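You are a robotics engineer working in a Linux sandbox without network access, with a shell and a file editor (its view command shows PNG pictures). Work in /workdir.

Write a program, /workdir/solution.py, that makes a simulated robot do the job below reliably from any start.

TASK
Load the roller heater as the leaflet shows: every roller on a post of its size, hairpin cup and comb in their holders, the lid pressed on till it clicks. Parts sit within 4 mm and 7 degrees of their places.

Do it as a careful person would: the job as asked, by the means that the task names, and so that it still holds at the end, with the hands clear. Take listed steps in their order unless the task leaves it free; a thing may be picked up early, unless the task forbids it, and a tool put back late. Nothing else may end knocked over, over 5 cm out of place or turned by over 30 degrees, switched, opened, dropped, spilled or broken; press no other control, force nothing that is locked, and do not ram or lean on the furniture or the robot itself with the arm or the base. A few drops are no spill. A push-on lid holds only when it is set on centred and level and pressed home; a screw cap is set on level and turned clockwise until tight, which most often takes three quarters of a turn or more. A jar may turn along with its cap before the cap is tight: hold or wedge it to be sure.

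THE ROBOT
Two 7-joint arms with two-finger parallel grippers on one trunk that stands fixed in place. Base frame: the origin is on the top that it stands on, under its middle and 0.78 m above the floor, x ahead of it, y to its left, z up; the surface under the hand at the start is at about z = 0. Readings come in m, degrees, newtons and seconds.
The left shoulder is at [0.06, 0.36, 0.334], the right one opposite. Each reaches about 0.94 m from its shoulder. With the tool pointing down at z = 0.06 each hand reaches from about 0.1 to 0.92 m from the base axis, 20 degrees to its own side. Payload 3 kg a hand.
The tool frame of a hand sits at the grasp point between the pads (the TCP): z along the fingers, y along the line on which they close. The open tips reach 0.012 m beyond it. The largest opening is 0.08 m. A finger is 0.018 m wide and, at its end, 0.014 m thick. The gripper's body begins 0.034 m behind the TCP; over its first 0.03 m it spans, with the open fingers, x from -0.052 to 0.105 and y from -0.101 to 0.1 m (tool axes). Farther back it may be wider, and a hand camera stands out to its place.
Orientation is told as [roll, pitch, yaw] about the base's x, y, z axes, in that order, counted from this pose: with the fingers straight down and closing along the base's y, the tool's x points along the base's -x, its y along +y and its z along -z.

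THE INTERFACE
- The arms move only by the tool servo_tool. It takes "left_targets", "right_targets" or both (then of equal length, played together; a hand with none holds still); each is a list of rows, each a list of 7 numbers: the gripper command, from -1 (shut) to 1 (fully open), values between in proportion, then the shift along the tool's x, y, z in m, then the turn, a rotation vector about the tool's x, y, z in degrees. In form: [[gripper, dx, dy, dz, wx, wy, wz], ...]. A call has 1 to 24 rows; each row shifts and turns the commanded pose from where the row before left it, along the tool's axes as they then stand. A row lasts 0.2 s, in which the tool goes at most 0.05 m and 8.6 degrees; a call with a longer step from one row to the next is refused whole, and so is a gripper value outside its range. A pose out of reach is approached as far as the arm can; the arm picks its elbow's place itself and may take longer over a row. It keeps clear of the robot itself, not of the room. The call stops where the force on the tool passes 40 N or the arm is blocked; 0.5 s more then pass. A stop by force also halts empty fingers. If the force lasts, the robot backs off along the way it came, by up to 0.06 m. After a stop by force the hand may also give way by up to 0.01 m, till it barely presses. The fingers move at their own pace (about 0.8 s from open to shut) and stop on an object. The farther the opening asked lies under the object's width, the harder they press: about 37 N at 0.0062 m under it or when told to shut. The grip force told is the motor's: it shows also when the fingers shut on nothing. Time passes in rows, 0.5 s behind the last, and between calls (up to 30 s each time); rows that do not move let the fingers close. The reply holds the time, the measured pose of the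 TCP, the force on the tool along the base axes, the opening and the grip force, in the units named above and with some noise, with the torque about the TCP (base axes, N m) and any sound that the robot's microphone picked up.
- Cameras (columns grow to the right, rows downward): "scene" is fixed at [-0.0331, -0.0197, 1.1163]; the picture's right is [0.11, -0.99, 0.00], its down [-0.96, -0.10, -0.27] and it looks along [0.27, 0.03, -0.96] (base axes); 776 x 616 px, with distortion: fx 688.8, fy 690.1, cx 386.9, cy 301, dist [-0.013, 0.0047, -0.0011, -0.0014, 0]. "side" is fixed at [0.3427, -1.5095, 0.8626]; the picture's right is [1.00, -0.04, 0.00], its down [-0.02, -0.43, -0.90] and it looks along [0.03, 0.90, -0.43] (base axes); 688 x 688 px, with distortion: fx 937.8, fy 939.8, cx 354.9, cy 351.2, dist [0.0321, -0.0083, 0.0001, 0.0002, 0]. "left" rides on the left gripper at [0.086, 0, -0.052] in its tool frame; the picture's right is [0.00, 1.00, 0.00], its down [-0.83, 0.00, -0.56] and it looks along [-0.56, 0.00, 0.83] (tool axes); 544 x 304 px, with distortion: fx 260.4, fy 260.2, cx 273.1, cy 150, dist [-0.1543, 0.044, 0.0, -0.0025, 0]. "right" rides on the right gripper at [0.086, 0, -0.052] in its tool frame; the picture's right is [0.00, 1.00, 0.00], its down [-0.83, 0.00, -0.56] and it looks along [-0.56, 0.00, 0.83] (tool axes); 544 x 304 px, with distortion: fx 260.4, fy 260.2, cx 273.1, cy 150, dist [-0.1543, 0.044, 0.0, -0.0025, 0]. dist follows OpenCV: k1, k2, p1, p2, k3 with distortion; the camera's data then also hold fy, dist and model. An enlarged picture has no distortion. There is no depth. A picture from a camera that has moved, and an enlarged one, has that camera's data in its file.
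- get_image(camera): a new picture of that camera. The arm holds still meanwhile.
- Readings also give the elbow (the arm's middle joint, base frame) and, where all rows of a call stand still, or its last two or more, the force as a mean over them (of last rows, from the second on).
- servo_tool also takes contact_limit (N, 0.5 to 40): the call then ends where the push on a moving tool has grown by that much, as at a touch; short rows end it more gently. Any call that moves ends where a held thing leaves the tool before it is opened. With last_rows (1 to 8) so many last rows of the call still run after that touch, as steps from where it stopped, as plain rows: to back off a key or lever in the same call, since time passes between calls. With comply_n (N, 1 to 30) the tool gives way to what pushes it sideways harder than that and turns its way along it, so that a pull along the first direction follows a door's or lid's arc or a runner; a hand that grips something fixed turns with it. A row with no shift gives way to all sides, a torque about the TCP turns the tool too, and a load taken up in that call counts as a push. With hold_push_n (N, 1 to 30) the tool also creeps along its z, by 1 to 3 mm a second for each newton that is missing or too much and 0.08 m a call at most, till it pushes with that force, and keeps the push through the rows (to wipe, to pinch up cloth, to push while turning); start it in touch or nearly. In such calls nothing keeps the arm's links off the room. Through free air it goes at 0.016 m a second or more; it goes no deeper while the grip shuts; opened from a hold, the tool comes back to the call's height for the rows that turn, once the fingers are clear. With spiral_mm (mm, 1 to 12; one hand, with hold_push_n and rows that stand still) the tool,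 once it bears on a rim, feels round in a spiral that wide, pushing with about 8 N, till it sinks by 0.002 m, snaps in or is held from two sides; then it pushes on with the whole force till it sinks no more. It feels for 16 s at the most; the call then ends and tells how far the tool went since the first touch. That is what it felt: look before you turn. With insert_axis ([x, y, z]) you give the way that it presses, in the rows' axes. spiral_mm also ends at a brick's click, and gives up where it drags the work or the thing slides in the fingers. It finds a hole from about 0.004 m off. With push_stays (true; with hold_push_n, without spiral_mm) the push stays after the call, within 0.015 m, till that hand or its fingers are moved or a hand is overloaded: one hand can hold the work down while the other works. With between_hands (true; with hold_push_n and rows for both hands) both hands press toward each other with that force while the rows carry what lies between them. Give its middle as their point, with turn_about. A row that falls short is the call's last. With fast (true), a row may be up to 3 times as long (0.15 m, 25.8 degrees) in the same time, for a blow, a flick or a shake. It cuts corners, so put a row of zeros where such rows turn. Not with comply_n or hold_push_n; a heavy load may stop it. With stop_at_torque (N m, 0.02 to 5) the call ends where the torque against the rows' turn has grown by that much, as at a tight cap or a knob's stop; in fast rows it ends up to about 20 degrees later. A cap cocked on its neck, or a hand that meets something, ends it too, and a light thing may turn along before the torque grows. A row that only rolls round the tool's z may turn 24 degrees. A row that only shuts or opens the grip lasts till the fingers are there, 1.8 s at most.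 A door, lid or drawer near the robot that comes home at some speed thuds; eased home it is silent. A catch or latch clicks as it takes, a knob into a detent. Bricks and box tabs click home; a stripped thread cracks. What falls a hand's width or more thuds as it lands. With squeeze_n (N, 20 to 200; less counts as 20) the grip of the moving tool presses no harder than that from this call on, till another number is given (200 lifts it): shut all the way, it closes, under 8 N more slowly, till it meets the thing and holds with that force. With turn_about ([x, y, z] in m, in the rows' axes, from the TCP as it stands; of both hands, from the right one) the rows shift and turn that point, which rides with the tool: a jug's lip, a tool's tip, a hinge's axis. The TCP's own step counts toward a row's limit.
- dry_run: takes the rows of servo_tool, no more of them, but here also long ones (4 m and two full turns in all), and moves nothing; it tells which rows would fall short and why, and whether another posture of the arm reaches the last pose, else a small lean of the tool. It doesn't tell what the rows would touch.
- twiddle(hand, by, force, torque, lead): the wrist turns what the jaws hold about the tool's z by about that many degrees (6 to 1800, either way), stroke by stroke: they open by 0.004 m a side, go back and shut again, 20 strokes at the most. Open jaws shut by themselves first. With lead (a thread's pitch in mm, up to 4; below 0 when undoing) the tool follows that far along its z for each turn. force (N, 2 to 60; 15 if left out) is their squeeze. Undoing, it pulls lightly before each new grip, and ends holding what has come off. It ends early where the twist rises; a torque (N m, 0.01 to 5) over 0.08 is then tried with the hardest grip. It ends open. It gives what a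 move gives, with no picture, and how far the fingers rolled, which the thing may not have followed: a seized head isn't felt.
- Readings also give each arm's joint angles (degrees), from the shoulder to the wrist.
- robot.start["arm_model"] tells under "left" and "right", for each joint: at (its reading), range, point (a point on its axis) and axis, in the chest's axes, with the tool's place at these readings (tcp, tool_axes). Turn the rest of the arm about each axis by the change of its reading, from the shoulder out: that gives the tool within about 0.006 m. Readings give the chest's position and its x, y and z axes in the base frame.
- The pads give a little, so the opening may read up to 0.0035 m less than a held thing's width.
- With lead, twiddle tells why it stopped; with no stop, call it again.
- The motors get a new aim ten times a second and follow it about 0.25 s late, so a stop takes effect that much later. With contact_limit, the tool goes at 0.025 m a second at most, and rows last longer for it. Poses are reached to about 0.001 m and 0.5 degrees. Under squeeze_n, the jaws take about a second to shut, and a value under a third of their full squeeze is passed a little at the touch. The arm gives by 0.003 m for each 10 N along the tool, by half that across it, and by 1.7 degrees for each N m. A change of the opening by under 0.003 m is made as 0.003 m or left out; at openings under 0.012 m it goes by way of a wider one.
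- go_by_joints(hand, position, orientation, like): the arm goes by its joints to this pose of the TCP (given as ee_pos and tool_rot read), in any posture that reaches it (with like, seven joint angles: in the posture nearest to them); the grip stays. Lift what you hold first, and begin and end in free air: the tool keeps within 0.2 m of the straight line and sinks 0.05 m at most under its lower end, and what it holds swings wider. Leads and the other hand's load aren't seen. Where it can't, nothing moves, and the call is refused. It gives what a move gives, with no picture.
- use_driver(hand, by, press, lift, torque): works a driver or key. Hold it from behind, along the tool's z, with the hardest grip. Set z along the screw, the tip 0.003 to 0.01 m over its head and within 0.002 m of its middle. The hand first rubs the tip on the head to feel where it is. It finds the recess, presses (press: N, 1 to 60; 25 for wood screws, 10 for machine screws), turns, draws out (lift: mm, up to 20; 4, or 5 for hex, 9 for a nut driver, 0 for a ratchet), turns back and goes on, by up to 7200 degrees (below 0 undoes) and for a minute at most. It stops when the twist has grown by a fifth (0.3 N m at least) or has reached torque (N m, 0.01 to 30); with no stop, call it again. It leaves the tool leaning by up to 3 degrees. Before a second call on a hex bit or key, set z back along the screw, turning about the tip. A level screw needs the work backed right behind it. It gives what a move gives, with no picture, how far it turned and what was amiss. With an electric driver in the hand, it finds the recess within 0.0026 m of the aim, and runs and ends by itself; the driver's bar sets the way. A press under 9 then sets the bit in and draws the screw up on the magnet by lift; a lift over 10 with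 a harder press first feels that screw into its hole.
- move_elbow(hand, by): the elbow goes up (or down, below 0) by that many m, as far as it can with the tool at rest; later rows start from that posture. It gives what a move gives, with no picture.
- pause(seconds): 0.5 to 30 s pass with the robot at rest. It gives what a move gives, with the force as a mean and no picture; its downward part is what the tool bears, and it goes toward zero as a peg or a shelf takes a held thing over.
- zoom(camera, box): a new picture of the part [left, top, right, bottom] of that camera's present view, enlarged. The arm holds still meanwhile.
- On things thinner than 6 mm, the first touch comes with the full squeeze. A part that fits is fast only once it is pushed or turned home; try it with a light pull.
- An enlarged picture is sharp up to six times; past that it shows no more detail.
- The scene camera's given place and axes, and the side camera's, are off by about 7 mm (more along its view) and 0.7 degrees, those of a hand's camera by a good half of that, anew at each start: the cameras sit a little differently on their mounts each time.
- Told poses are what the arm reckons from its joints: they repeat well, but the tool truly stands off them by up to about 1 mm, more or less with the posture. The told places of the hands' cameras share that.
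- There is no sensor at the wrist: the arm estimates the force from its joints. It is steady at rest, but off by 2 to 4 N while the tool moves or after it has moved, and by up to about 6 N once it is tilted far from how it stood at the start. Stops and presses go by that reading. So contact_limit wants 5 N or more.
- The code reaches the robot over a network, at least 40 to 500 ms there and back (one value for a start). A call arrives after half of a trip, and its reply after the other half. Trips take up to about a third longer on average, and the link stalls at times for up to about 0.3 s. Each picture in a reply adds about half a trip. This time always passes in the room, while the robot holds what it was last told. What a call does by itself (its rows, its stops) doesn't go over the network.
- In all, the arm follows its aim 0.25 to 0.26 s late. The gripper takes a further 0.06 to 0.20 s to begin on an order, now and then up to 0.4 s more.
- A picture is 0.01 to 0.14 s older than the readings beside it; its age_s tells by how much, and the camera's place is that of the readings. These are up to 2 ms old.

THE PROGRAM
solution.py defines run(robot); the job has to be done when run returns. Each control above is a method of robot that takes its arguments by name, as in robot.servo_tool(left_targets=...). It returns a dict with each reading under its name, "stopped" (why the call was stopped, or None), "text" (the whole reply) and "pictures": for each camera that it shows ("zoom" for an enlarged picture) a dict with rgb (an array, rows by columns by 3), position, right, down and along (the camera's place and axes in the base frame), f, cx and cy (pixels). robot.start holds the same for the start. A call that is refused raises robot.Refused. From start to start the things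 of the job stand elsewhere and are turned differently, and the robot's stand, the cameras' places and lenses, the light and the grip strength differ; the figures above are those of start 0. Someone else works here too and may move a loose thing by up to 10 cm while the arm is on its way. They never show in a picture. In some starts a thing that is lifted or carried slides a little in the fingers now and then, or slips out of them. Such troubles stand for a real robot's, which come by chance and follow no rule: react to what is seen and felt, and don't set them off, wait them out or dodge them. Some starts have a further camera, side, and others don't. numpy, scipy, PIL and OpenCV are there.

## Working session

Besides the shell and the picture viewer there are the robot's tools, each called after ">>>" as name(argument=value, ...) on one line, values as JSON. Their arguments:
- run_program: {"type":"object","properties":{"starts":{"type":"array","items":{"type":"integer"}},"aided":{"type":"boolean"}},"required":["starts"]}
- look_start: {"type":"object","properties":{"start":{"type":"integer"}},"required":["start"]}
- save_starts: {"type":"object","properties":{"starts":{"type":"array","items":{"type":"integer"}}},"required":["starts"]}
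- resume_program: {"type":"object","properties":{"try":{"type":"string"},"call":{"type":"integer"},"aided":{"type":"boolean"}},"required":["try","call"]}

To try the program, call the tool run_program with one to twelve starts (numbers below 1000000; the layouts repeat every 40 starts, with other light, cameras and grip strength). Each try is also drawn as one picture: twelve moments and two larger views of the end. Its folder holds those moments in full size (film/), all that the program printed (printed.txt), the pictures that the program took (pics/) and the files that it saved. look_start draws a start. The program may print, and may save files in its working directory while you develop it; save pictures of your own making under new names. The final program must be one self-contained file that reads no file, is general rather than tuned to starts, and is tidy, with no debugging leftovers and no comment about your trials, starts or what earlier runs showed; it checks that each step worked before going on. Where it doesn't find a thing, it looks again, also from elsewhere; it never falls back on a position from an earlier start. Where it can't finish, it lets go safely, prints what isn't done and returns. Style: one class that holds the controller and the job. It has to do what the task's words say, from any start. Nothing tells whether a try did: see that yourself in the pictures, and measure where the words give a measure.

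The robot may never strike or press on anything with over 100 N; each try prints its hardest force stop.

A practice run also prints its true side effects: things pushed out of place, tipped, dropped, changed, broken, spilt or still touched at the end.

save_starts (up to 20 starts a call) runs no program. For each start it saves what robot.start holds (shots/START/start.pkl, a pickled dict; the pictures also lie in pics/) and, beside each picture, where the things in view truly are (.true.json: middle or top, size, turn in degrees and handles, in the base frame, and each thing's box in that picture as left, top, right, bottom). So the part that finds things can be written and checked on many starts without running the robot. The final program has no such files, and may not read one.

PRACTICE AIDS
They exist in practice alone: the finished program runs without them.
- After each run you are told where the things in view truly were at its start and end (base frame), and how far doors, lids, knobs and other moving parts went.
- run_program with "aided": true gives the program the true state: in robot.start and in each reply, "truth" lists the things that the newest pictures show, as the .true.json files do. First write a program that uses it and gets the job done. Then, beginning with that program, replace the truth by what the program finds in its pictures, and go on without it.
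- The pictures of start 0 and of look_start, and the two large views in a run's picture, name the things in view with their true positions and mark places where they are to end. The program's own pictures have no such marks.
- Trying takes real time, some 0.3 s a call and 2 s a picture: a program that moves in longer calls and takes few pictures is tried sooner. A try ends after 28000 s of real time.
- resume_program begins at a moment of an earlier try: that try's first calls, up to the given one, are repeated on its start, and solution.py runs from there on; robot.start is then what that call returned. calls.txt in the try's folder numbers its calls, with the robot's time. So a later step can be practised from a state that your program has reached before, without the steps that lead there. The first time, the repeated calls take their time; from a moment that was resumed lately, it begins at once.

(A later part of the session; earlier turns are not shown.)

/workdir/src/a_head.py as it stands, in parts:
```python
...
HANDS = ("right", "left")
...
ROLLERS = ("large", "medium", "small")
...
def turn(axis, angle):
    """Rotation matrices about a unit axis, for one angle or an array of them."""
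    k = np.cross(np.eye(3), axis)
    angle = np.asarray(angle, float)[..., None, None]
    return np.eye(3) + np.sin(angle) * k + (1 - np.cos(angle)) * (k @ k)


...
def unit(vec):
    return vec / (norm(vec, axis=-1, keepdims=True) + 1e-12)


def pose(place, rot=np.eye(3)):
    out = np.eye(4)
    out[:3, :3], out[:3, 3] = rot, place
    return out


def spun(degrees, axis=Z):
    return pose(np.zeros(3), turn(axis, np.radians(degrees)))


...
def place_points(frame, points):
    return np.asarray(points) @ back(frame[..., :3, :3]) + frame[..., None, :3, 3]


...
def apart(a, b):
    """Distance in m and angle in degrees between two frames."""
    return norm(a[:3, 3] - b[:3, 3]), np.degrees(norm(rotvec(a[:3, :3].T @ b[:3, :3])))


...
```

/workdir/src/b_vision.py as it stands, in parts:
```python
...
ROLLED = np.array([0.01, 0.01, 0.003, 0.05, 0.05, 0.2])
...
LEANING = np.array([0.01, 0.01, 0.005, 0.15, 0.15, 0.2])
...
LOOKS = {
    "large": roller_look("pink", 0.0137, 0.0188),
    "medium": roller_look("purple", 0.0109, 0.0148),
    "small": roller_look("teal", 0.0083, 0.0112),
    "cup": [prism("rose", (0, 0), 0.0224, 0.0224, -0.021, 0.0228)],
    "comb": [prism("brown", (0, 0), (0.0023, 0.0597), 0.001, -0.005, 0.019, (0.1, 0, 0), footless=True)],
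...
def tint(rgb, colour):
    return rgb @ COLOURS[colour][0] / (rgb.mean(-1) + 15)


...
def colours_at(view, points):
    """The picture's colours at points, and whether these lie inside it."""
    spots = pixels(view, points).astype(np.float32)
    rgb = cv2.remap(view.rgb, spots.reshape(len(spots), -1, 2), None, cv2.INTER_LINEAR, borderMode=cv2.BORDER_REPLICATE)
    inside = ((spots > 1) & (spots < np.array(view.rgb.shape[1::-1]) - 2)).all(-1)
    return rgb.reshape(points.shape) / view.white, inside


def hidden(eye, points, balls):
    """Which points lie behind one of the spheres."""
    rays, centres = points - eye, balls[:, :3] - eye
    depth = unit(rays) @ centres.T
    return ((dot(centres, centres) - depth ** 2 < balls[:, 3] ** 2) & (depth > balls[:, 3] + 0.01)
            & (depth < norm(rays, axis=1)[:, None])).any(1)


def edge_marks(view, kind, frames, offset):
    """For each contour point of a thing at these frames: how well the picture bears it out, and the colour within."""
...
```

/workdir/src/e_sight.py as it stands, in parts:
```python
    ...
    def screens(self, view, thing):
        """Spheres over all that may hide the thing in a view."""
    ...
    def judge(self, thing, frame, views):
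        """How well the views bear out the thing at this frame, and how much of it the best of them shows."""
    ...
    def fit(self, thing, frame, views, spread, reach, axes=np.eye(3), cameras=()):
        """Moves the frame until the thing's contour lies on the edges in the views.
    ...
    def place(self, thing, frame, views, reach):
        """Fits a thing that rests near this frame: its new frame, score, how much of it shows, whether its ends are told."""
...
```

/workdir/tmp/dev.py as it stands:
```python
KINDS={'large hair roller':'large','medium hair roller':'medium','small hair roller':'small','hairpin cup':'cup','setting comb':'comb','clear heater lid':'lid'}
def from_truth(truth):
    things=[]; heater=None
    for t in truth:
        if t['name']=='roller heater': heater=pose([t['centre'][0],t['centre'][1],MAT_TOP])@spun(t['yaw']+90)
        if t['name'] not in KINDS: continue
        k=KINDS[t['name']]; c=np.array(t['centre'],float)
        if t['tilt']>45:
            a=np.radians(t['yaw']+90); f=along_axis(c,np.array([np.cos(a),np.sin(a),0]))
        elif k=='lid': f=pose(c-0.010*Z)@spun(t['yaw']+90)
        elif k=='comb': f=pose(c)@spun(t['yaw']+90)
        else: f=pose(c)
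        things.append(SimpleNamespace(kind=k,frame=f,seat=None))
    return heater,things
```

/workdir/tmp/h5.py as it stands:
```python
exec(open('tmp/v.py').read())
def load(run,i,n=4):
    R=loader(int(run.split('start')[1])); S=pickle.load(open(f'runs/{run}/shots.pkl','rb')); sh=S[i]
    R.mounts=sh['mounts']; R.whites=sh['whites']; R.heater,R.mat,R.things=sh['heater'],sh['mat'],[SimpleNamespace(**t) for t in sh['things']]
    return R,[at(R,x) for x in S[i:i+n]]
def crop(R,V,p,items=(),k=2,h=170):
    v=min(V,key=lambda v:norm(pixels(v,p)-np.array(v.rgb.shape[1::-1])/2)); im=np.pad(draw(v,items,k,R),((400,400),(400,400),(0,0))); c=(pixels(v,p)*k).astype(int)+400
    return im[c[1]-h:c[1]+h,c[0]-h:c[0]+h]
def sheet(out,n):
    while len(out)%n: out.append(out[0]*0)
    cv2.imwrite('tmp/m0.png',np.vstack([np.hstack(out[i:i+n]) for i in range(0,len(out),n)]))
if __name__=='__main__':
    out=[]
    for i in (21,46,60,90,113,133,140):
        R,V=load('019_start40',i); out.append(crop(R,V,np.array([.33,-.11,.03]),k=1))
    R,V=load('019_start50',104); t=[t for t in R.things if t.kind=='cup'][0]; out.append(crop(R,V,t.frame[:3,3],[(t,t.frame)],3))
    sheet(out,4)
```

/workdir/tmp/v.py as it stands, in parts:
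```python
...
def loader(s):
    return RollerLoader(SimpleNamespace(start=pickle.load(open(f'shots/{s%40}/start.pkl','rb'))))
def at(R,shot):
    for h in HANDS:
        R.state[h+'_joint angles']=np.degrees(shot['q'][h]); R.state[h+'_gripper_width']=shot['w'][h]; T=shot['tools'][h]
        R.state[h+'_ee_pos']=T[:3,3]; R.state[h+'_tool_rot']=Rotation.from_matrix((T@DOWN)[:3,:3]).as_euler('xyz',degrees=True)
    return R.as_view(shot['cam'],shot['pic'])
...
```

```bash
cd /workdir && cat tmp/v.py; cat > tmp/i1.py <<'E'
__name__='x'; exec(open('tmp/h5.py').read())
out=[]
for i in (83,84,89,90,91,92,93,94):
    R,V=load('029_start237',i,1); v=V[0]
    S=pickle.load(open('runs/029_start237/shots.pkl','rb'))[i]
    t=[t for t in R.things if t.kind=='medium' and t.seat is None][0]
    f=t.frame
    for h,(k,g) in S['loads'].items(): f=S['tools'][h]@g
    out.append(crop(R,V,f[:3,3],[(t,f)],3,200))
sheet(out,4)
E
python tmp/i1.py
```

```text
import sys,json,pickle,time,glob
exec(''.join(open(f).read() for f in sorted(glob.glob('src/*.py')))); exec(open('tmp/dev.py').read())
np.set_printoptions(precision=2,suppress=True,linewidth=190)
def loader(s):
    return RollerLoader(SimpleNamespace(start=pickle.load(open(f'shots/{s%40}/start.pkl','rb'))))
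def at(R,shot):
    for h in HANDS:
        R.state[h+'_joint angles']=np.degrees(shot['q'][h]); R.state[h+'_gripper_width']=shot['w'][h]; T=shot['tools'][h]
        R.state[h+'_ee_pos']=T[:3,3]; R.state[h+'_tool_rot']=Rotation.from_matrix((T@DOWN)[:3,:3]).as_euler('xyz',degrees=True)
    return R.as_view(shot['cam'],shot['pic'])
def draw(view,items,k=2,R=None):
    im=cv2.resize(np.clip(view.rgb[:,:,::-1]*1.2,0,255).astype(np.uint8),None,fx=k,fy=k,interpolation=cv2.INTER_CUBIC)
    for t,f in items:
        e=edge_marks(view,t.kind,f,.0014); hid=hidden(view.frame[:3,3],e.points,R.screens(view,t)) if R else e.shown*False
        for p,m,h in zip(pixels(view,e.points[e.shown]),e.marks[e.shown],hid[e.shown]):
            if abs(p).max()<3000: cv2.circle(im,tuple(int(v) for v in (((p+.5)*k-.5)*8)),10,(255,128,0) if h else (0,255,0) if m>.5 else (0,0,255),-1,cv2.LINE_AA,3)
    return im
def delta(a,b): return np.r_[(a[:3,3]-b[:3,3])*1000,np.degrees(rotvec(a[:3,:3]@b[:3,:3].T))]
HEAT=SimpleNamespace(kind='heater')
```

View /workdir/tmp/m0.png

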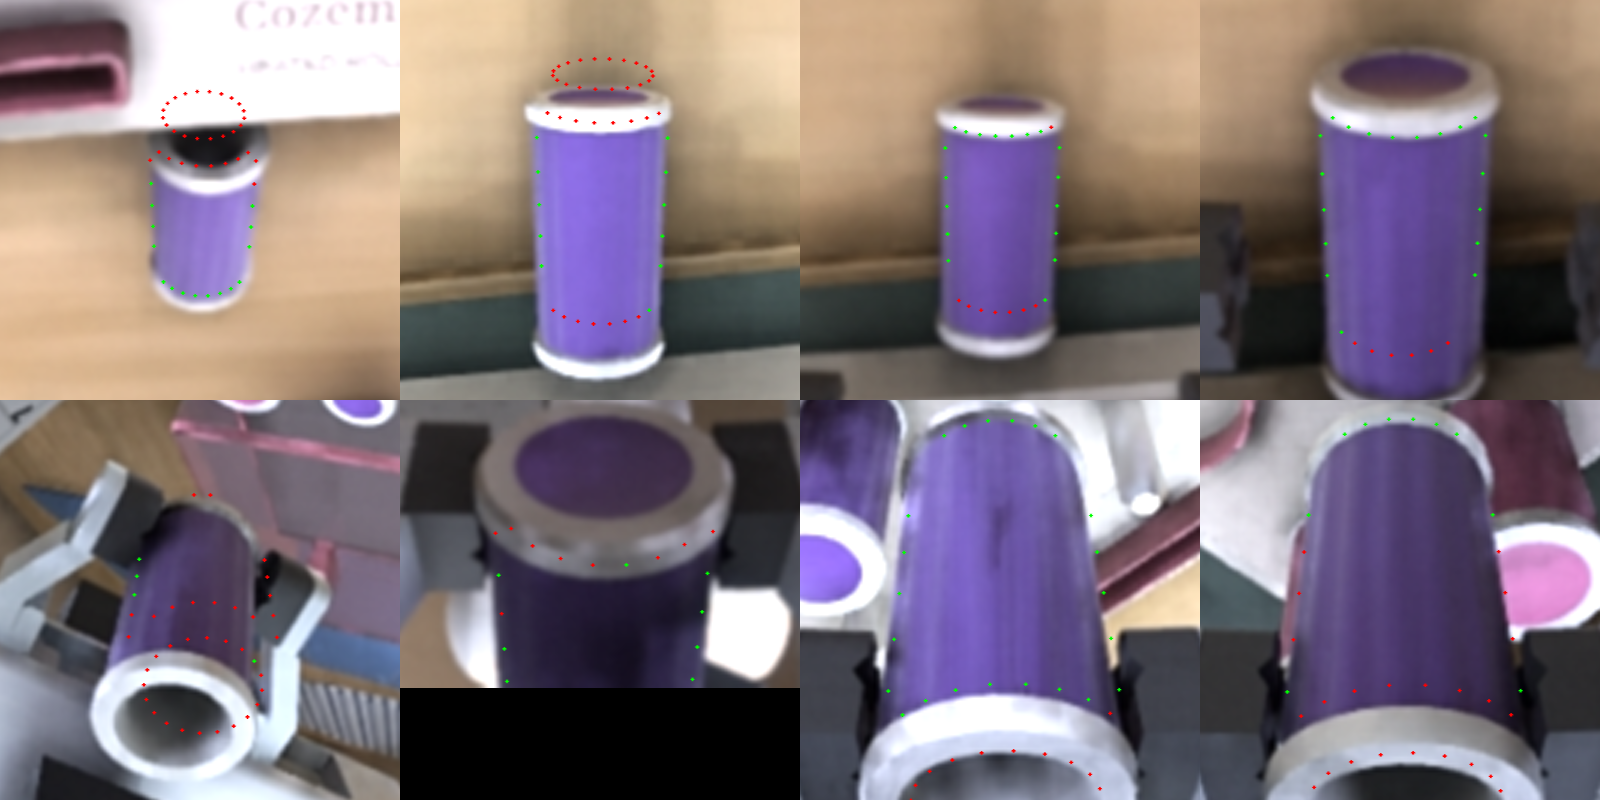

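```bash
cd /workdir && cat > tmp/i2.py <<'E'
__name__='x'; exec(open('tmp/h5.py').read())
out=[]
S=pickle.load(open('runs/029_start254/shots.pkl','rb'))
for i,s in enumerate(S):
    t=[t for t in s['things'] if t['kind']=='medium' and t['frame'][0,3]<.24]
    if t and (i%4==0): print(i,s['tag'],t[0]['frame'][:3,3]*1000,t[0]['frame'][:3,2],t[0]['told'])
p=np.array([.203,-.377,.04])
for i,n in ((15,4),(28,4),(60,1),(65,1),(72,4)):
    R,V=load('029_start254',i,n)
    t=[t for t in R.things if t.kind=='medium' and t.frame[0,3]<.24]
    out.append(crop(R,V,p,[(x,x.frame) for x in t],3,200))
    out.append(crop(R,V,p,[(x,pose(p)) for x in t],3,200))
    if t: print(i,R.judge(t[0],t[0].frame,V),R.judge(t[0],pose(p),V),vars(R.place(t[0],pose(p),V,.004)))
sheet(out,4)
E
python tmp/i2.py; grep -vE "^  #" runs/029_start254/log.txt | cut -c1-200 | head -20
```

```text
20 take large [ 206.24 -388.84   27.29] [-0.19  0.87  0.46] True
24 survey [ 206.24 -388.84   27.29] [-0.19  0.87  0.46] True
28 survey [ 206.27 -386.96   27.21] [-0.23  0.83  0.5 ] True
32 take large [ 206.52 -387.18   27.26] [-0.24  0.83  0.5 ] True
36 survey [ 206.52 -387.18   27.26] [-0.24  0.83  0.5 ] True
40 take large [ 206.35 -386.62   27.25] [-0.24  0.82  0.52] True
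44 survey [ 206.35 -386.62   27.25] [-0.24  0.82  0.52] True
48 seat large [ 205.83 -385.39   27.22] [-0.24  0.8   0.55] True
52 survey [ 205.83 -385.39   27.22] [-0.24  0.8   0.55] True
56 survey [ 205.77 -385.09   27.26] [-0.24  0.8   0.56] True
60 take medium [ 205.44 -384.77   27.3 ] [-0.24  0.79  0.57] True
68 survey [ 206.7  -389.28   27.33] [-0.19  0.87  0.45] True
72 survey [ 206.07 -388.36   27.24] [-0.18  0.86  0.47] True
76 survey [ 206.28 -386.45   27.2 ] [-0.24  0.82  0.52] True
80 survey [ 206.23 -386.06   27.21] [-0.25  0.81  0.53] True
84 survey [ 205.63 -384.95   27.2 ] [-0.24  0.79  0.56] True
88 survey [ 205.63 -384.88   27.25] [-0.24  0.79  0.56] True
92 survey [ 205.2  -384.45   27.3 ] [-0.24  0.78  0.57] True
96 survey [ 205.87 -385.25   27.39] [-0.24  0.8   0.55] True
28 (np.float64(0.6135536441578124), np.float64(0.5454545454545454)) (np.float64(0.6123477682389487), np.float64(0.5483870967741935)) {'frame': array([[ 1.  ,  0.  ,  0.  ,  0.2 ],
       [ 0.  ,  1.  ,  0.  , -0.38],
       [ 0.  ,  0.  ,  1.  ,  0.04],
       [ 0.  ,  0.  ,  0.  ,  1.  ]]), 'score': np.float64(0.8398154208205296), 'seen': np.float64(0.5483870967741935), 'told': False}
60 (np.float64(0.019568221576974517), np.float64(1.0)) (np.float64(0.9980704811547916), np.float64(1.0)) {'frame': array([[ 1.  ,  0.  ,  0.  ,  0.2 ],
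       [ 0.  ,  1.  ,  0.  , -0.38],
       [ 0.  ,  0.  ,  1.  ,  0.04],
       [ 0.  ,  0.  ,  0.  ,  1.  ]]), 'score': np.float64(0.9848911450028321), 'seen': np.float64(1.0), 'told': False}
65 (np.float64(0.2275633435955651), np.float64(1.0)) (np.float64(0.9813999402412822), np.float64(1.0)) {'frame': array([[ 1.  ,  0.  ,  0.  ,  0.2 ],
       [ 0.  ,  1.  ,  0.  , -0.38],
       [ 0.  ,  0.  ,  1.  ,  0.04],
       [ 0.  ,  0.  ,  0.  ,  1.  ]]), 'score': np.float64(0.9841002467393999), 'seen': np.float64(1.0), 'told': False}
72 (np.float64(0.6434171166173761), np.float64(0.5227272727272727)) (np.float64(0.6220049932830113), np.float64(0.5483870967741935)) {'frame': array([[ 1.  ,  0.  ,  0.  ,  0.2 ],
       [ 0.  ,  1.  ,  0.  , -0.38],
       [ 0.  ,  0.  ,  1.  ,  0.04],
       [ 0.  ,  0.  ,  0.  ,  1.  ]]), 'score': np.float64(0.8745178856277283), 'seen': np.float64(0.5483870967741935), 'told': False}
  SNAP 0 scene 
  SNAP 5 right survey
  SNAP 6 right survey
  SNAP 7 right survey
  SNAP 8 right survey
  SNAP 9 right survey
  SNAP 10 left survey
  SNAP 11 left survey
  SNAP 12 left survey
  SNAP 13 left survey
  SNAP 14 left survey
CALIB 10 [0.3218 0.0498 0.009 ] [ 0.0001  0.     -3.0392] mat [ 0.0292 -0.0035 -0.    ] {'scene': array([1.0005, 0.9874, 1.0121]), 'right': array([1.0111, 0.9935, 0.9954]), 'left': array([0.9717, 0.99
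SURVEY shots 15 18 missing {} seated 0
TAKE large [ 0.2985 -0.144   0.0401]  left 0.8 0.0199 
  SNAP 19 left take large
  SIGHT large moved [-0.6 -0.5  0.4] err  [0.9 1. ]
  SNAP 20 left take large
  SIGHT large moved [ 0.2 -0.1  0.6] err  [0.97 1.  ]
SEAT left 0 0 0.6 0.0119
  SNAP 21 left seat large
```

View /workdir/tmp/m0.png

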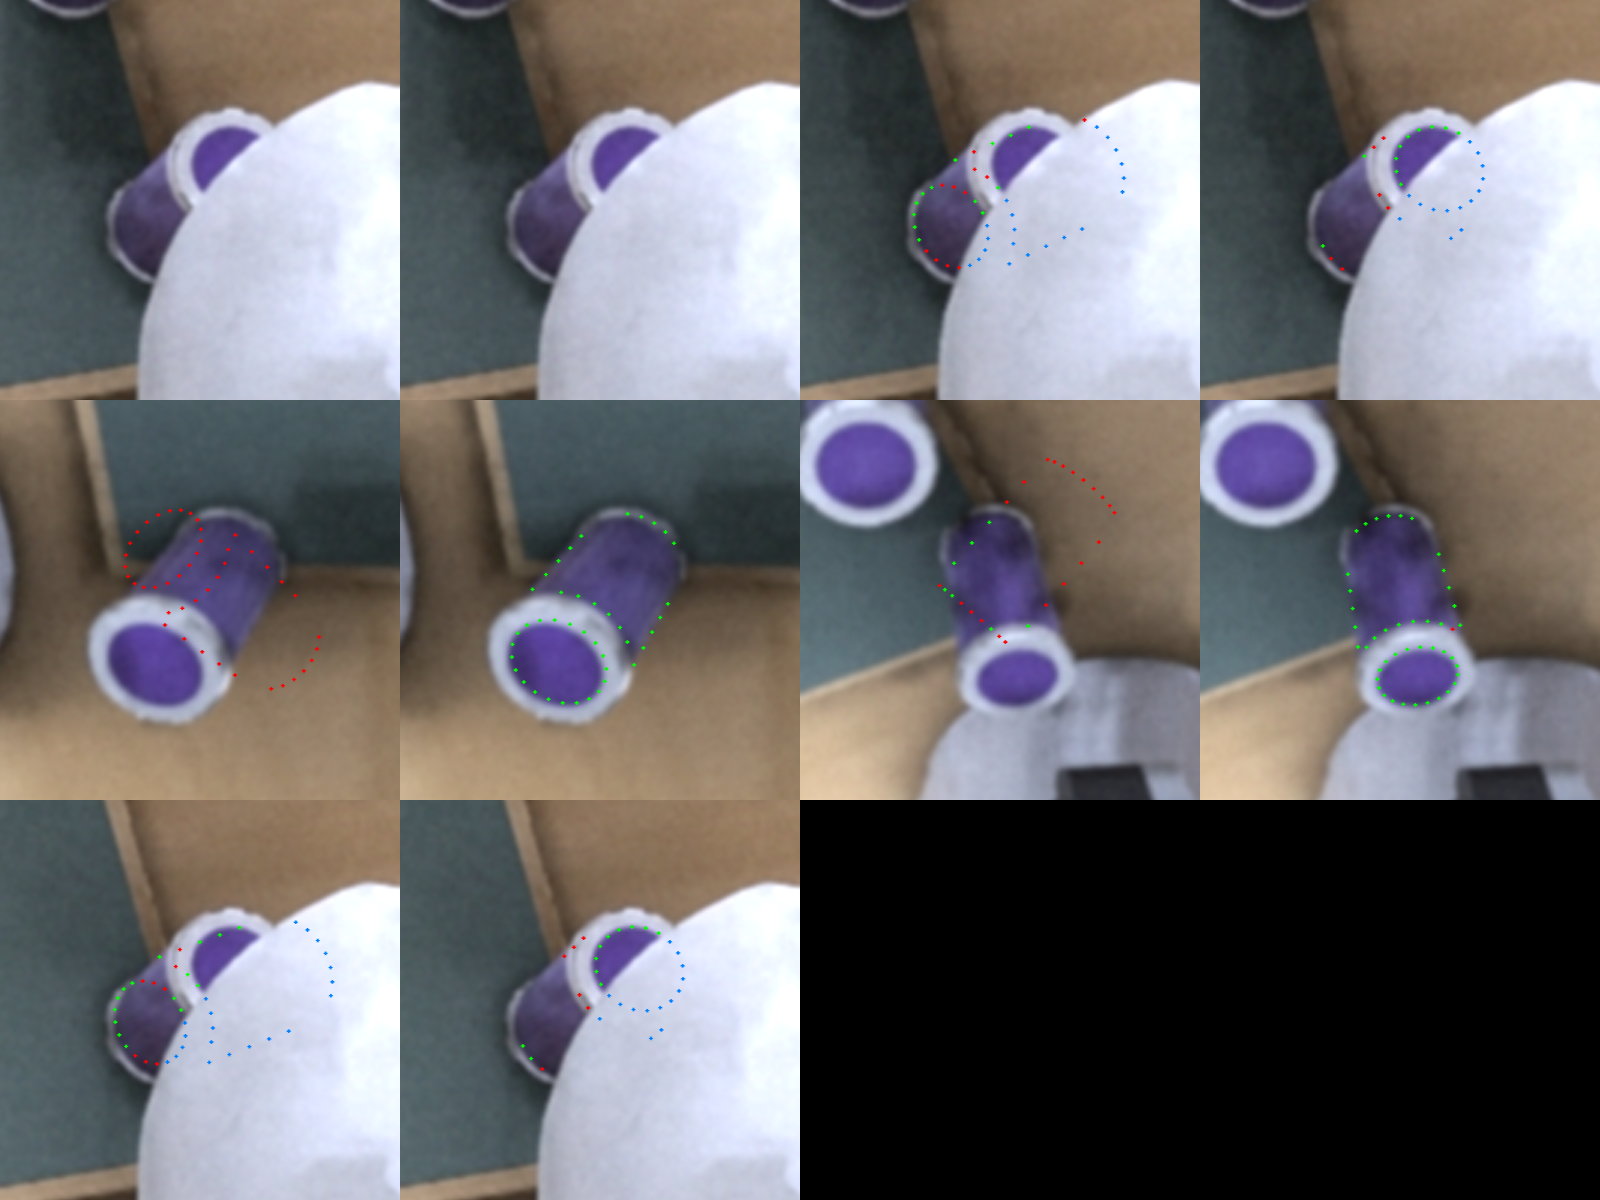

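```bash
cd /workdir && ls -d runs/02[2-9]* | wc -l; du -sh runs; tail -22 tmp/o0.txt | grep -v "The heater" | cut -c1-200; grep -c "seated 13" tmp/o0.txt tmp/o1.txt; grep -E "Setback|NOWAY|Not" tmp/o1.txt | cut -c1-200; cat > tmp/i3.py <<'E'
__name__='x'; exec(open('tmp/h5.py').read())
import os
rows=[]
for run in sorted(glob.glob('runs/02[2459]_*')):
    if not os.path.exists(run+'/shots.pkl') or not os.path.exists(run+'/log.txt') or 'lid has clicked' not in open(run+'/log.txt').read(): continue
    R=loader(int(run.split('start')[1])); S=pickle.load(open(run+'/shots.pkl','rb'))
    for i,sh in enumerate(S[:-1]):
        if sh['heater'] is None or not sh['things'] or i<19: continue
        nx=S[i+1]
        R.mounts=sh['mounts']; R.whites=sh['whites']; R.heater,R.mat,R.things=sh['heater'],sh['mat'],[SimpleNamespace(**t) for t in sh['things']]
        R.load={h:None for h in HANDS}; items=[]
        for h,(k,g) in sh['loads'].items():
            t=min((t for t in R.things if t.kind==k and t.seat is None),key=lambda t:apart(t.frame,sh['tools'][h])[0])
            R.load[h]=SimpleNamespace(thing=t,grip=g)
            if k in ROLLERS: items.append((t,sh['tools'][h]@g,'own' if h==sh['cam'] else 'other'))
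        if not sh['loads']:
            for t in R.things:
                if t.kind in ROLLERS and abs(t.frame[2,2])<.3:
                    later=[x for s in S[i:] for x in s['things'] if x['kind']==t.kind and x['told'] and apart(x['frame'],t.frame)[0]<.006 and abs(x['frame'][:3,2]@t.frame[:3,2])>.98]
                    if later: items.append((t,later[-1]['frame'],'scene' if sh['cam']=='scene' else 'hand'))
        if not items: continue
        v=at(R,sh); eye=v.frame[:3,3]
        for t,f,how in items:
            side=np.sign((eye-f[:3,3])@f[:3,2]); r=np.ptp(LOOKS[t.kind][0].rim[:,0])/2
            st=np.linspace(-.5,.5,5)*r
            face=place_points(f,list(product(st,st,[side*.031])))
            rgb,ins=colours_at(v,face[None]); use=ins[0]&~hidden(eye,face,R.screens(v,t))
            facing=side*unit(eye-face[12])@f[:3,2]
            if use.sum()<5 or facing<.2: continue
            ti=tint(rgb[0][use],LOOKS[t.kind][0].colour)
            rows.append((run,i,t.kind,how,side,facing,use.mean(),*np.percentile(ti,[0,25,50,75,100]),np.median(rgb[0][use].mean(-1))))
pickle.dump(rows,open('tmp/ends.pkl','wb'))
for how in ('own','other','hand','scene'):
  for k in ROLLERS:
    for side in (1,-1):
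        a=np.array([r[5:] for r in rows if r[2]==k and r[3]==how and r[4]==side])
        if len(a): print(how,k,side,len(a),'facing',np.percentile(a[:,0],[0,50,100]),'use',np.percentile(a[:,1],[0,50]),'q25',np.percentile(a[:,3],[0,50,100]),'med',np.percentile(a[:,4],[0,5,50,95,100]),'max',np.percentile(a[:,6],[0,50,100]),'lum',np.percentile(a[:,7],[0,50,100]).round())
E
OMP_NUM_THREADS=1 python tmp/i3.py
```

```text
52
14G	runs
27 seated 13 t 41   small [ 0.175 -0.284] LY  r c9.7 gap 6 room 46 lean 45 off [-0.006  0.     0.019] | seat lift 0 r c11.4 gap 3 room 57 lean 45 
28 seated 13 t 40   small [ 0.173 -0.017] LY  r c7.5 gap 12 room 45 lean 0 off [-0.004  0.     0.019] | SETDOWN [ 0.3   -0.11   0.025] 
  comb [0.26 0.42]   l c8.6 gap 20 room 64 lean 60 off [0.    0.035 0.017] 
29 seated 13 t 25 
30 seated 13 t 35   medium [ 0.167 -0.259] LY  l c9.2 gap 11 room 19 lean 27 off [-0.001  0.     0.019] | SETDOWN [ 0.285 -0.26   0.029] 
31 seated 13 t 34   medium [ 0.186 -0.286] LY  l c9.2 gap 12 room 22 lean 18 off [-0.001  0.     0.   ] | SETDOWN [ 0.278 -0.253  0.029] 
Setback: the right hand ended 70 mm from its goal (unreachable)
Setback: the left hand ended 70 mm from its goal (unreachable)
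32 seated 13 t 41   small [0.179 0.005] LY  l c10.5 gap 6 room 0 lean 9 off [-0.004  0.     0.019] | SETDOWN [ 0.27  -0.16   0.025] 
33 seated 13 t 48   medium [ 0.163 -0.261] LY  l c6.0 gap 11 room 31 lean 36 off [-0.001  0.    -0.019] | SETDOWN [ 0.27  -0.2    0.029] 
34 seated 13 t 36 
35 seated 13 t 32   small [ 0.197 -0.347]   l c8.2 gap 26 room 10 lean 24 | seat lift 0 l c6.5 gap 10 room 83 lean 24 
36 seated 13 t 29 
tmp/o0.txt:37
tmp/o1.txt:40
Setback: the right hand ended 70 mm from its goal (unreachable)
own large 1 107 facing [0.23 0.44 0.48] use [0.24 0.92] q25 [0.09 0.31 0.39] med [0.11 0.19 0.32 0.39 0.4 ] max [0.16 0.35 0.41] lum [ 59.  99. 175.]
own large -1 5 facing [0.67 0.81 0.82] use [1. 1.] q25 [-0.01 -0.01 -0.  ] med [-0.   -0.    0.    0.    0.01] max [0.02 0.02 0.07] lum [20. 27. 37.]
own medium 1 79 facing [0.24 0.44 0.61] use [0.2 1. ] q25 [0.11 0.3  0.5 ] med [0.11 0.14 0.33 0.5  0.51] max [0.13 0.4  0.54] lum [ 58. 106. 211.]
own medium -1 18 facing [0.56 0.82 0.98] use [1. 1.] q25 [-0.03 -0.01  0.02] med [-0.02 -0.01  0.    0.03  0.04] max [-0.    0.03  0.06] lum [19. 32. 56.]
own small 1 72 facing [0.25 0.44 0.59] use [0.2 1. ] q25 [0.12 0.41 0.8 ] med [0.14 0.23 0.43 0.73 0.81] max [0.16 0.48 0.82] lum [ 52. 111. 200.]
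own small -1 13 facing [0.68 0.8  0.93] use [1. 1.] q25 [-0.09 -0.02  0.03] med [-0.08 -0.05 -0.    0.03  0.05] max [-0.06  0.03  0.08] lum [18. 32. 85.]
other large 1 6 facing [0.78 0.79 0.81] use [1. 1.] q25 [0.31 0.38 0.41] med [0.34 0.35 0.39 0.41 0.41] max [0.38 0.41 0.43] lum [ 98. 107. 134.]
other medium 1 22 facing [0.64 0.79 0.81] use [1. 1.] q25 [0.23 0.46 0.54] med [0.27 0.36 0.47 0.52 0.55] max [0.42 0.5  0.56] lum [ 89. 123. 178.]
other small 1 13 facing [0.77 0.79 0.82] use [1. 1.] q25 [0.5  0.74 0.87] med [0.53 0.61 0.74 0.86 0.88] max [0.57 0.75 0.89] lum [ 85. 120. 146.]
hand large 1 3 facing [0.22 0.46 0.52] use [1. 1.] q25 [0.28 0.34 0.34] med [0.32 0.32 0.35 0.35 0.35] max [0.35 0.38 0.39] lum [ 55.  69. 100.]
hand large -1 24 facing [0.23 0.49 0.7 ] use [0.4 1. ] q25 [-0.01  0.    0.02] med [-0.   -0.    0.01  0.03  0.03] max [-0.    0.02  0.04] lum [ 41.  89. 143.]
hand medium 1 3 facing [0.24 0.27 0.42] use [1. 1.] q25 [0.24 0.31 0.37] med [0.3  0.3  0.35 0.39 0.4 ] max [0.38 0.42 0.43] lum [65. 68. 74.]
hand medium -1 110 facing [0.21 0.49 0.85] use [0.28 1.  ] q25 [-0.11  0.02  0.09] med [-0.09 -0.    0.03  0.08  0.09] max [-0.06  0.04  0.35] lum [ 29.  76. 192.]
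hand small -1 88 facing [0.2  0.46 0.77] use [0.2 1. ] q25 [-0.11  0.04  0.09] med [-0.1  -0.03  0.04  0.08  0.1 ] max [-0.    0.06  0.11] lum [ 16.  85. 142.]
scene large 1 6 facing [0.21 0.21 0.21] use [1. 1.] q25 [0.18 0.19 0.2 ] med [0.25 0.25 0.26 0.27 0.27] max [0.32 0.33 0.33] lum [128. 130. 132.]
scene medium 1 30 facing [0.23 0.27 0.27] use [1. 1.] q25 [0.08 0.23 0.26] med [0.16 0.16 0.3  0.32 0.33] max [0.31 0.39 0.41] lum [ 81.  99. 112.]
scene small 1 33 facing [0.26 0.26 0.26] use [1. 1.] q25 [0.22 0.24 0.27] med [0.32 0.32 0.33 0.33 0.33] max [0.37 0.38 0.4 ] lum [71. 82. 88.]
```

```bash
cd /workdir && cat tmp/p1.py | head -12; cat > tmp/i4.py <<'E'
__name__='x'; exec(open('tmp/h5.py').read())
S=pickle.load(open('runs/029_start237/shots.pkl','rb'))
for i in (91,92,93,94,95,96,97,98):
    R,V=load('029_start237',i,1); v=V[0]; sh=S[i]; eye=v.frame[:3,3]
    t=[t for t in R.things if t.kind=='medium' and t.seat is None][0]
    for h,(k,g) in sh['loads'].items(): f=sh['tools'][h]@g; R.load[h]=SimpleNamespace(thing=t,grip=g)
    side=np.sign((eye-f[:3,3])@f[:3,2]); r=np.ptp(LOOKS[t.kind][0].rim[:,0])/2
    st=np.linspace(-.5,.5,5)*r
    face=place_points(f,list(product(st,st,[side*.031])))
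    rgb,ins=colours_at(v,face[None]); use=ins[0]&~hidden(eye,face,R.screens(v,t))
    ti=tint(rgb[0][use],'purple')
    print(i,side,side*unit(eye-face[12])@f[:3,2],use.mean(),np.percentile(ti,[0,25,50,75,100]) if use.any() else '',R.judge(t,f,V),R.judge(t,f@spun(180,X),V))
for i,n in ((79,4),(83,1),(84,1),(85,4),(89,1),(90,1)):
    R,V=load('029_start237',i,n); R2,_=load('029_start237',i+n if i==79 else i,1)
    t=[t for t in R2.things if t.kind=='medium' and t.seat is None][0]; R.things=[x for x in R.things if x.kind!='medium' or x.seat is not None]+[t]
    f=t.frame; print(i,f[:3,3]*1000,f[:3,2])
    V=[v for v in V if edge_marks(v,t.kind,f,0).inside.any()]
    side=unit(np.cross(Z,f[:3,2]))
    for a in (0,10,-10):
        g=pose(f[:3,3]+(.005*Z if a else 0),turn(side,np.radians(a))@f[:3,:3])
        for sp in (ROLLED,LEANING):
            h=R.fit(t,g,V,sp,.007); print('   ',a,h[:3,3]*1000,h[:3,2],np.round(R.judge(t,h,V),2),np.round(R.judge(t,h@spun(180,X),V),2))
E
OMP_NUM_THREADS=1 python tmp/i4.py
```

```text
import re
def sub(f,a,b,n=1):
    s=open('src/'+f).read(); assert s.count(a)>=1,(f,a); assert n==0 or s.count(a)==n,(f,a,s.count(a)); open('src/'+f,'w').write(s.replace(a,b))
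A,B,C,D,E,F='a_head.py b_vision.py c_motion.py d_plan.py e_sight.py f_job.py'.split()
91 1.0 0.8065229125059898 1.0 [-0.01 -0.    0.01  0.01  0.09] (np.float64(0.11798900539399484), np.float64(1.0)) (np.float64(0.1963948116200841), np.float64(1.0))
92 -1.0 0.650940160532625 1.0 [0.01 0.3  0.33 0.36 0.38] (np.float64(0.405995760417947), np.float64(0.7727272727272727)) (np.float64(0.3979751833080584), np.float64(0.8809523809523809))
93 1.0 0.4829632025029863 1.0 [0.05 0.05 0.06 0.06 0.06] (np.float64(0.5103727319595863), np.float64(1.0)) (np.float64(0.8895063166745921), np.float64(1.0))
94 1.0 0.4805546137959009 1.0 [-0.03 -0.01 -0.    0.01  0.04] (np.float64(0.2493047029654525), np.float64(1.0)) (np.float64(0.4099303849145854), np.float64(1.0))
95 1.0 0.4785398550554681 1.0 [-0.02 -0.01  0.    0.01  0.04] (np.float64(0.23297679907531268), np.float64(1.0)) (np.float64(0.3537031047544725), np.float64(1.0))
96 1.0 0.4775748709600543 1.0 [0.04 0.04 0.05 0.06 0.06] (np.float64(0.36363636363636365), np.float64(1.0)) (np.float64(0.6454594212238906), np.float64(1.0))
97 1.0 0.37842318926922736 1.0 [0.04 0.05 0.05 0.06 0.06] (np.float64(0.5264876249622835), np.float64(1.0)) (np.float64(0.8920788728532475), np.float64(1.0))
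98 1.0 0.36975241915646473 0.96 [-0.03 -0.01 -0.01  0.01  0.03] (np.float64(0.5359448204587594), np.float64(0.9318181818181818)) (np.float64(0.7217225197119398), np.float64(1.0))
79 [189.96  61.79  16.  ] [ 1.   -0.09  0.01]
    0 [190.09  61.8   15.83] [ 1.   -0.09  0.01] [0.85 1.  ] [0.75 1.  ]
    0 [192.83  61.6   15.7 ] [ 1.   -0.08  0.01] [0.71 1.  ] [0.89 1.  ]
    10 [185.68  61.39  20.77] [ 0.98 -0.06 -0.16] [0.69 1.  ] [0.41 1.  ]
    10 [188.22  61.23  20.44] [ 0.99 -0.06 -0.13] [0.85 1.  ] [0.47 1.  ]
    -10 [191.55  60.89  20.85] [ 0.98 -0.1   0.18] [1. 1.] [0.91 1.  ]
    -10 [191.59  60.98  20.52] [ 0.98 -0.11  0.18] [1. 1.] [0.9 1. ]
83 [189.96  61.79  16.  ] [ 1.   -0.09  0.01]
    0 [181.67  62.13  16.94] [ 0.99 -0.12  0.01] [0.44 1.  ] [0.76 1.  ]
    0 [186.61  61.53  17.15] [ 0.98 -0.11  0.14] [0.53 1.  ] [1. 1.]
    10 [194.73  60.83  20.42] [ 0.98 -0.09 -0.17] [0.33 1.  ] [0.59 1.  ]
    10 [188.88  61.39  19.46] [ 0.98 -0.11  0.15] [0.53 1.  ] [1. 1.]
    -10 [190.6   61.24  20.91] [ 0.98 -0.11  0.17] [0.53 1.  ] [1. 1.]
    -10 [190.13  61.3   20.48] [ 0.98 -0.11  0.16] [0.53 1.  ] [1. 1.]
84 [187.85  61.46  16.  ] [-0.99  0.12 -0.01]
    0 [190.34  60.49  16.35] [-0.99  0.11 -0.01] [0.5 1. ] [0.72 1.  ]
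    0 [192.86  60.15  21.12] [-0.97  0.11 -0.22] [1. 1.] [1. 1.]
    10 [191.88  60.25  22.47] [-0.97  0.11 -0.2 ] [1. 1.] [1. 1.]
    10 [192.41  60.17  22.57] [-0.97  0.11 -0.24] [1. 1.] [1. 1.]
    -10 [184.57  61.02  20.63] [-0.98  0.1   0.17] [0.5 1. ] [0.73 1.  ]
    -10 [188.92  60.29  26.55] [-0.98  0.1  -0.14] [1. 1.] [1. 1.]
85 [190.51  60.51  16.  ] [ 0.99 -0.1   0.01]
    0 [190.11  61.8   15.84] [ 1.   -0.09  0.01] [0.84 1.  ] [0.75 1.  ]
    0 [192.9   61.56  15.76] [ 1.   -0.08  0.02] [0.72 1.  ] [0.92 1.  ]
    10 [185.74  61.38  20.78] [ 0.99 -0.06 -0.16] [0.69 1.  ] [0.41 1.  ]
    10 [188.22  61.22  20.45] [ 0.99 -0.06 -0.12] [0.85 1.  ] [0.47 1.  ]
    -10 [191.56  60.88  20.85] [ 0.98 -0.11  0.18] [1. 1.] [0.91 1.  ]
    -10 [191.84  60.93  20.63] [ 0.98 -0.11  0.19] [1. 1.] [0.94 1.  ]
89 [190.09  61.79  16.  ] [ 1.   -0.09  0.01]
    0 [190.66  60.76  16.35] [ 0.99 -0.11  0.02] [0.72 1.  ] [0.47 1.  ]
    0 [193.06  60.52  20.93] [ 0.97 -0.11  0.21] [1. 1.] [1. 1.]
    10 [184.32  61.47  20.76] [ 0.98 -0.09 -0.15] [0.69 1.  ] [0.42 1.  ]
    10 [189.99  60.76  24.92] [ 0.98 -0.1   0.14] [1. 1.] [1. 1.]
    -10 [192.36  60.56  22.17] [ 0.97 -0.11  0.21] [1. 1.] [1. 1.]
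    -10 [192.69  60.54  22.17] [ 0.97 -0.11  0.23] [1. 1.] [1. 1.]
90 [190.81  60.6   16.  ] [ 0.99 -0.11  0.02]
    0 [190.73  60.84  16.85] [ 0.99 -0.12  0.02] [0.75 1.  ] [0.63 1.  ]
    0 [192.89  60.82  21.59] [ 0.97 -0.11  0.21] [1. 1.] [1. 1.]
    10 [182.76  61.84  20.31] [ 0.98 -0.11 -0.15] [0.7 1. ] [0.51 1.  ]
    10 [190.75  61.02  23.37] [ 0.98 -0.11  0.17] [1. 1.] [1. 1.]
    -10 [192.49  60.86  22.  ] [ 0.97 -0.11  0.2 ] [1. 1.] [1. 1.]
    -10 [192.52  60.86  22.02] [ 0.97 -0.11  0.2 ] [1. 1.] [1. 1.]
```

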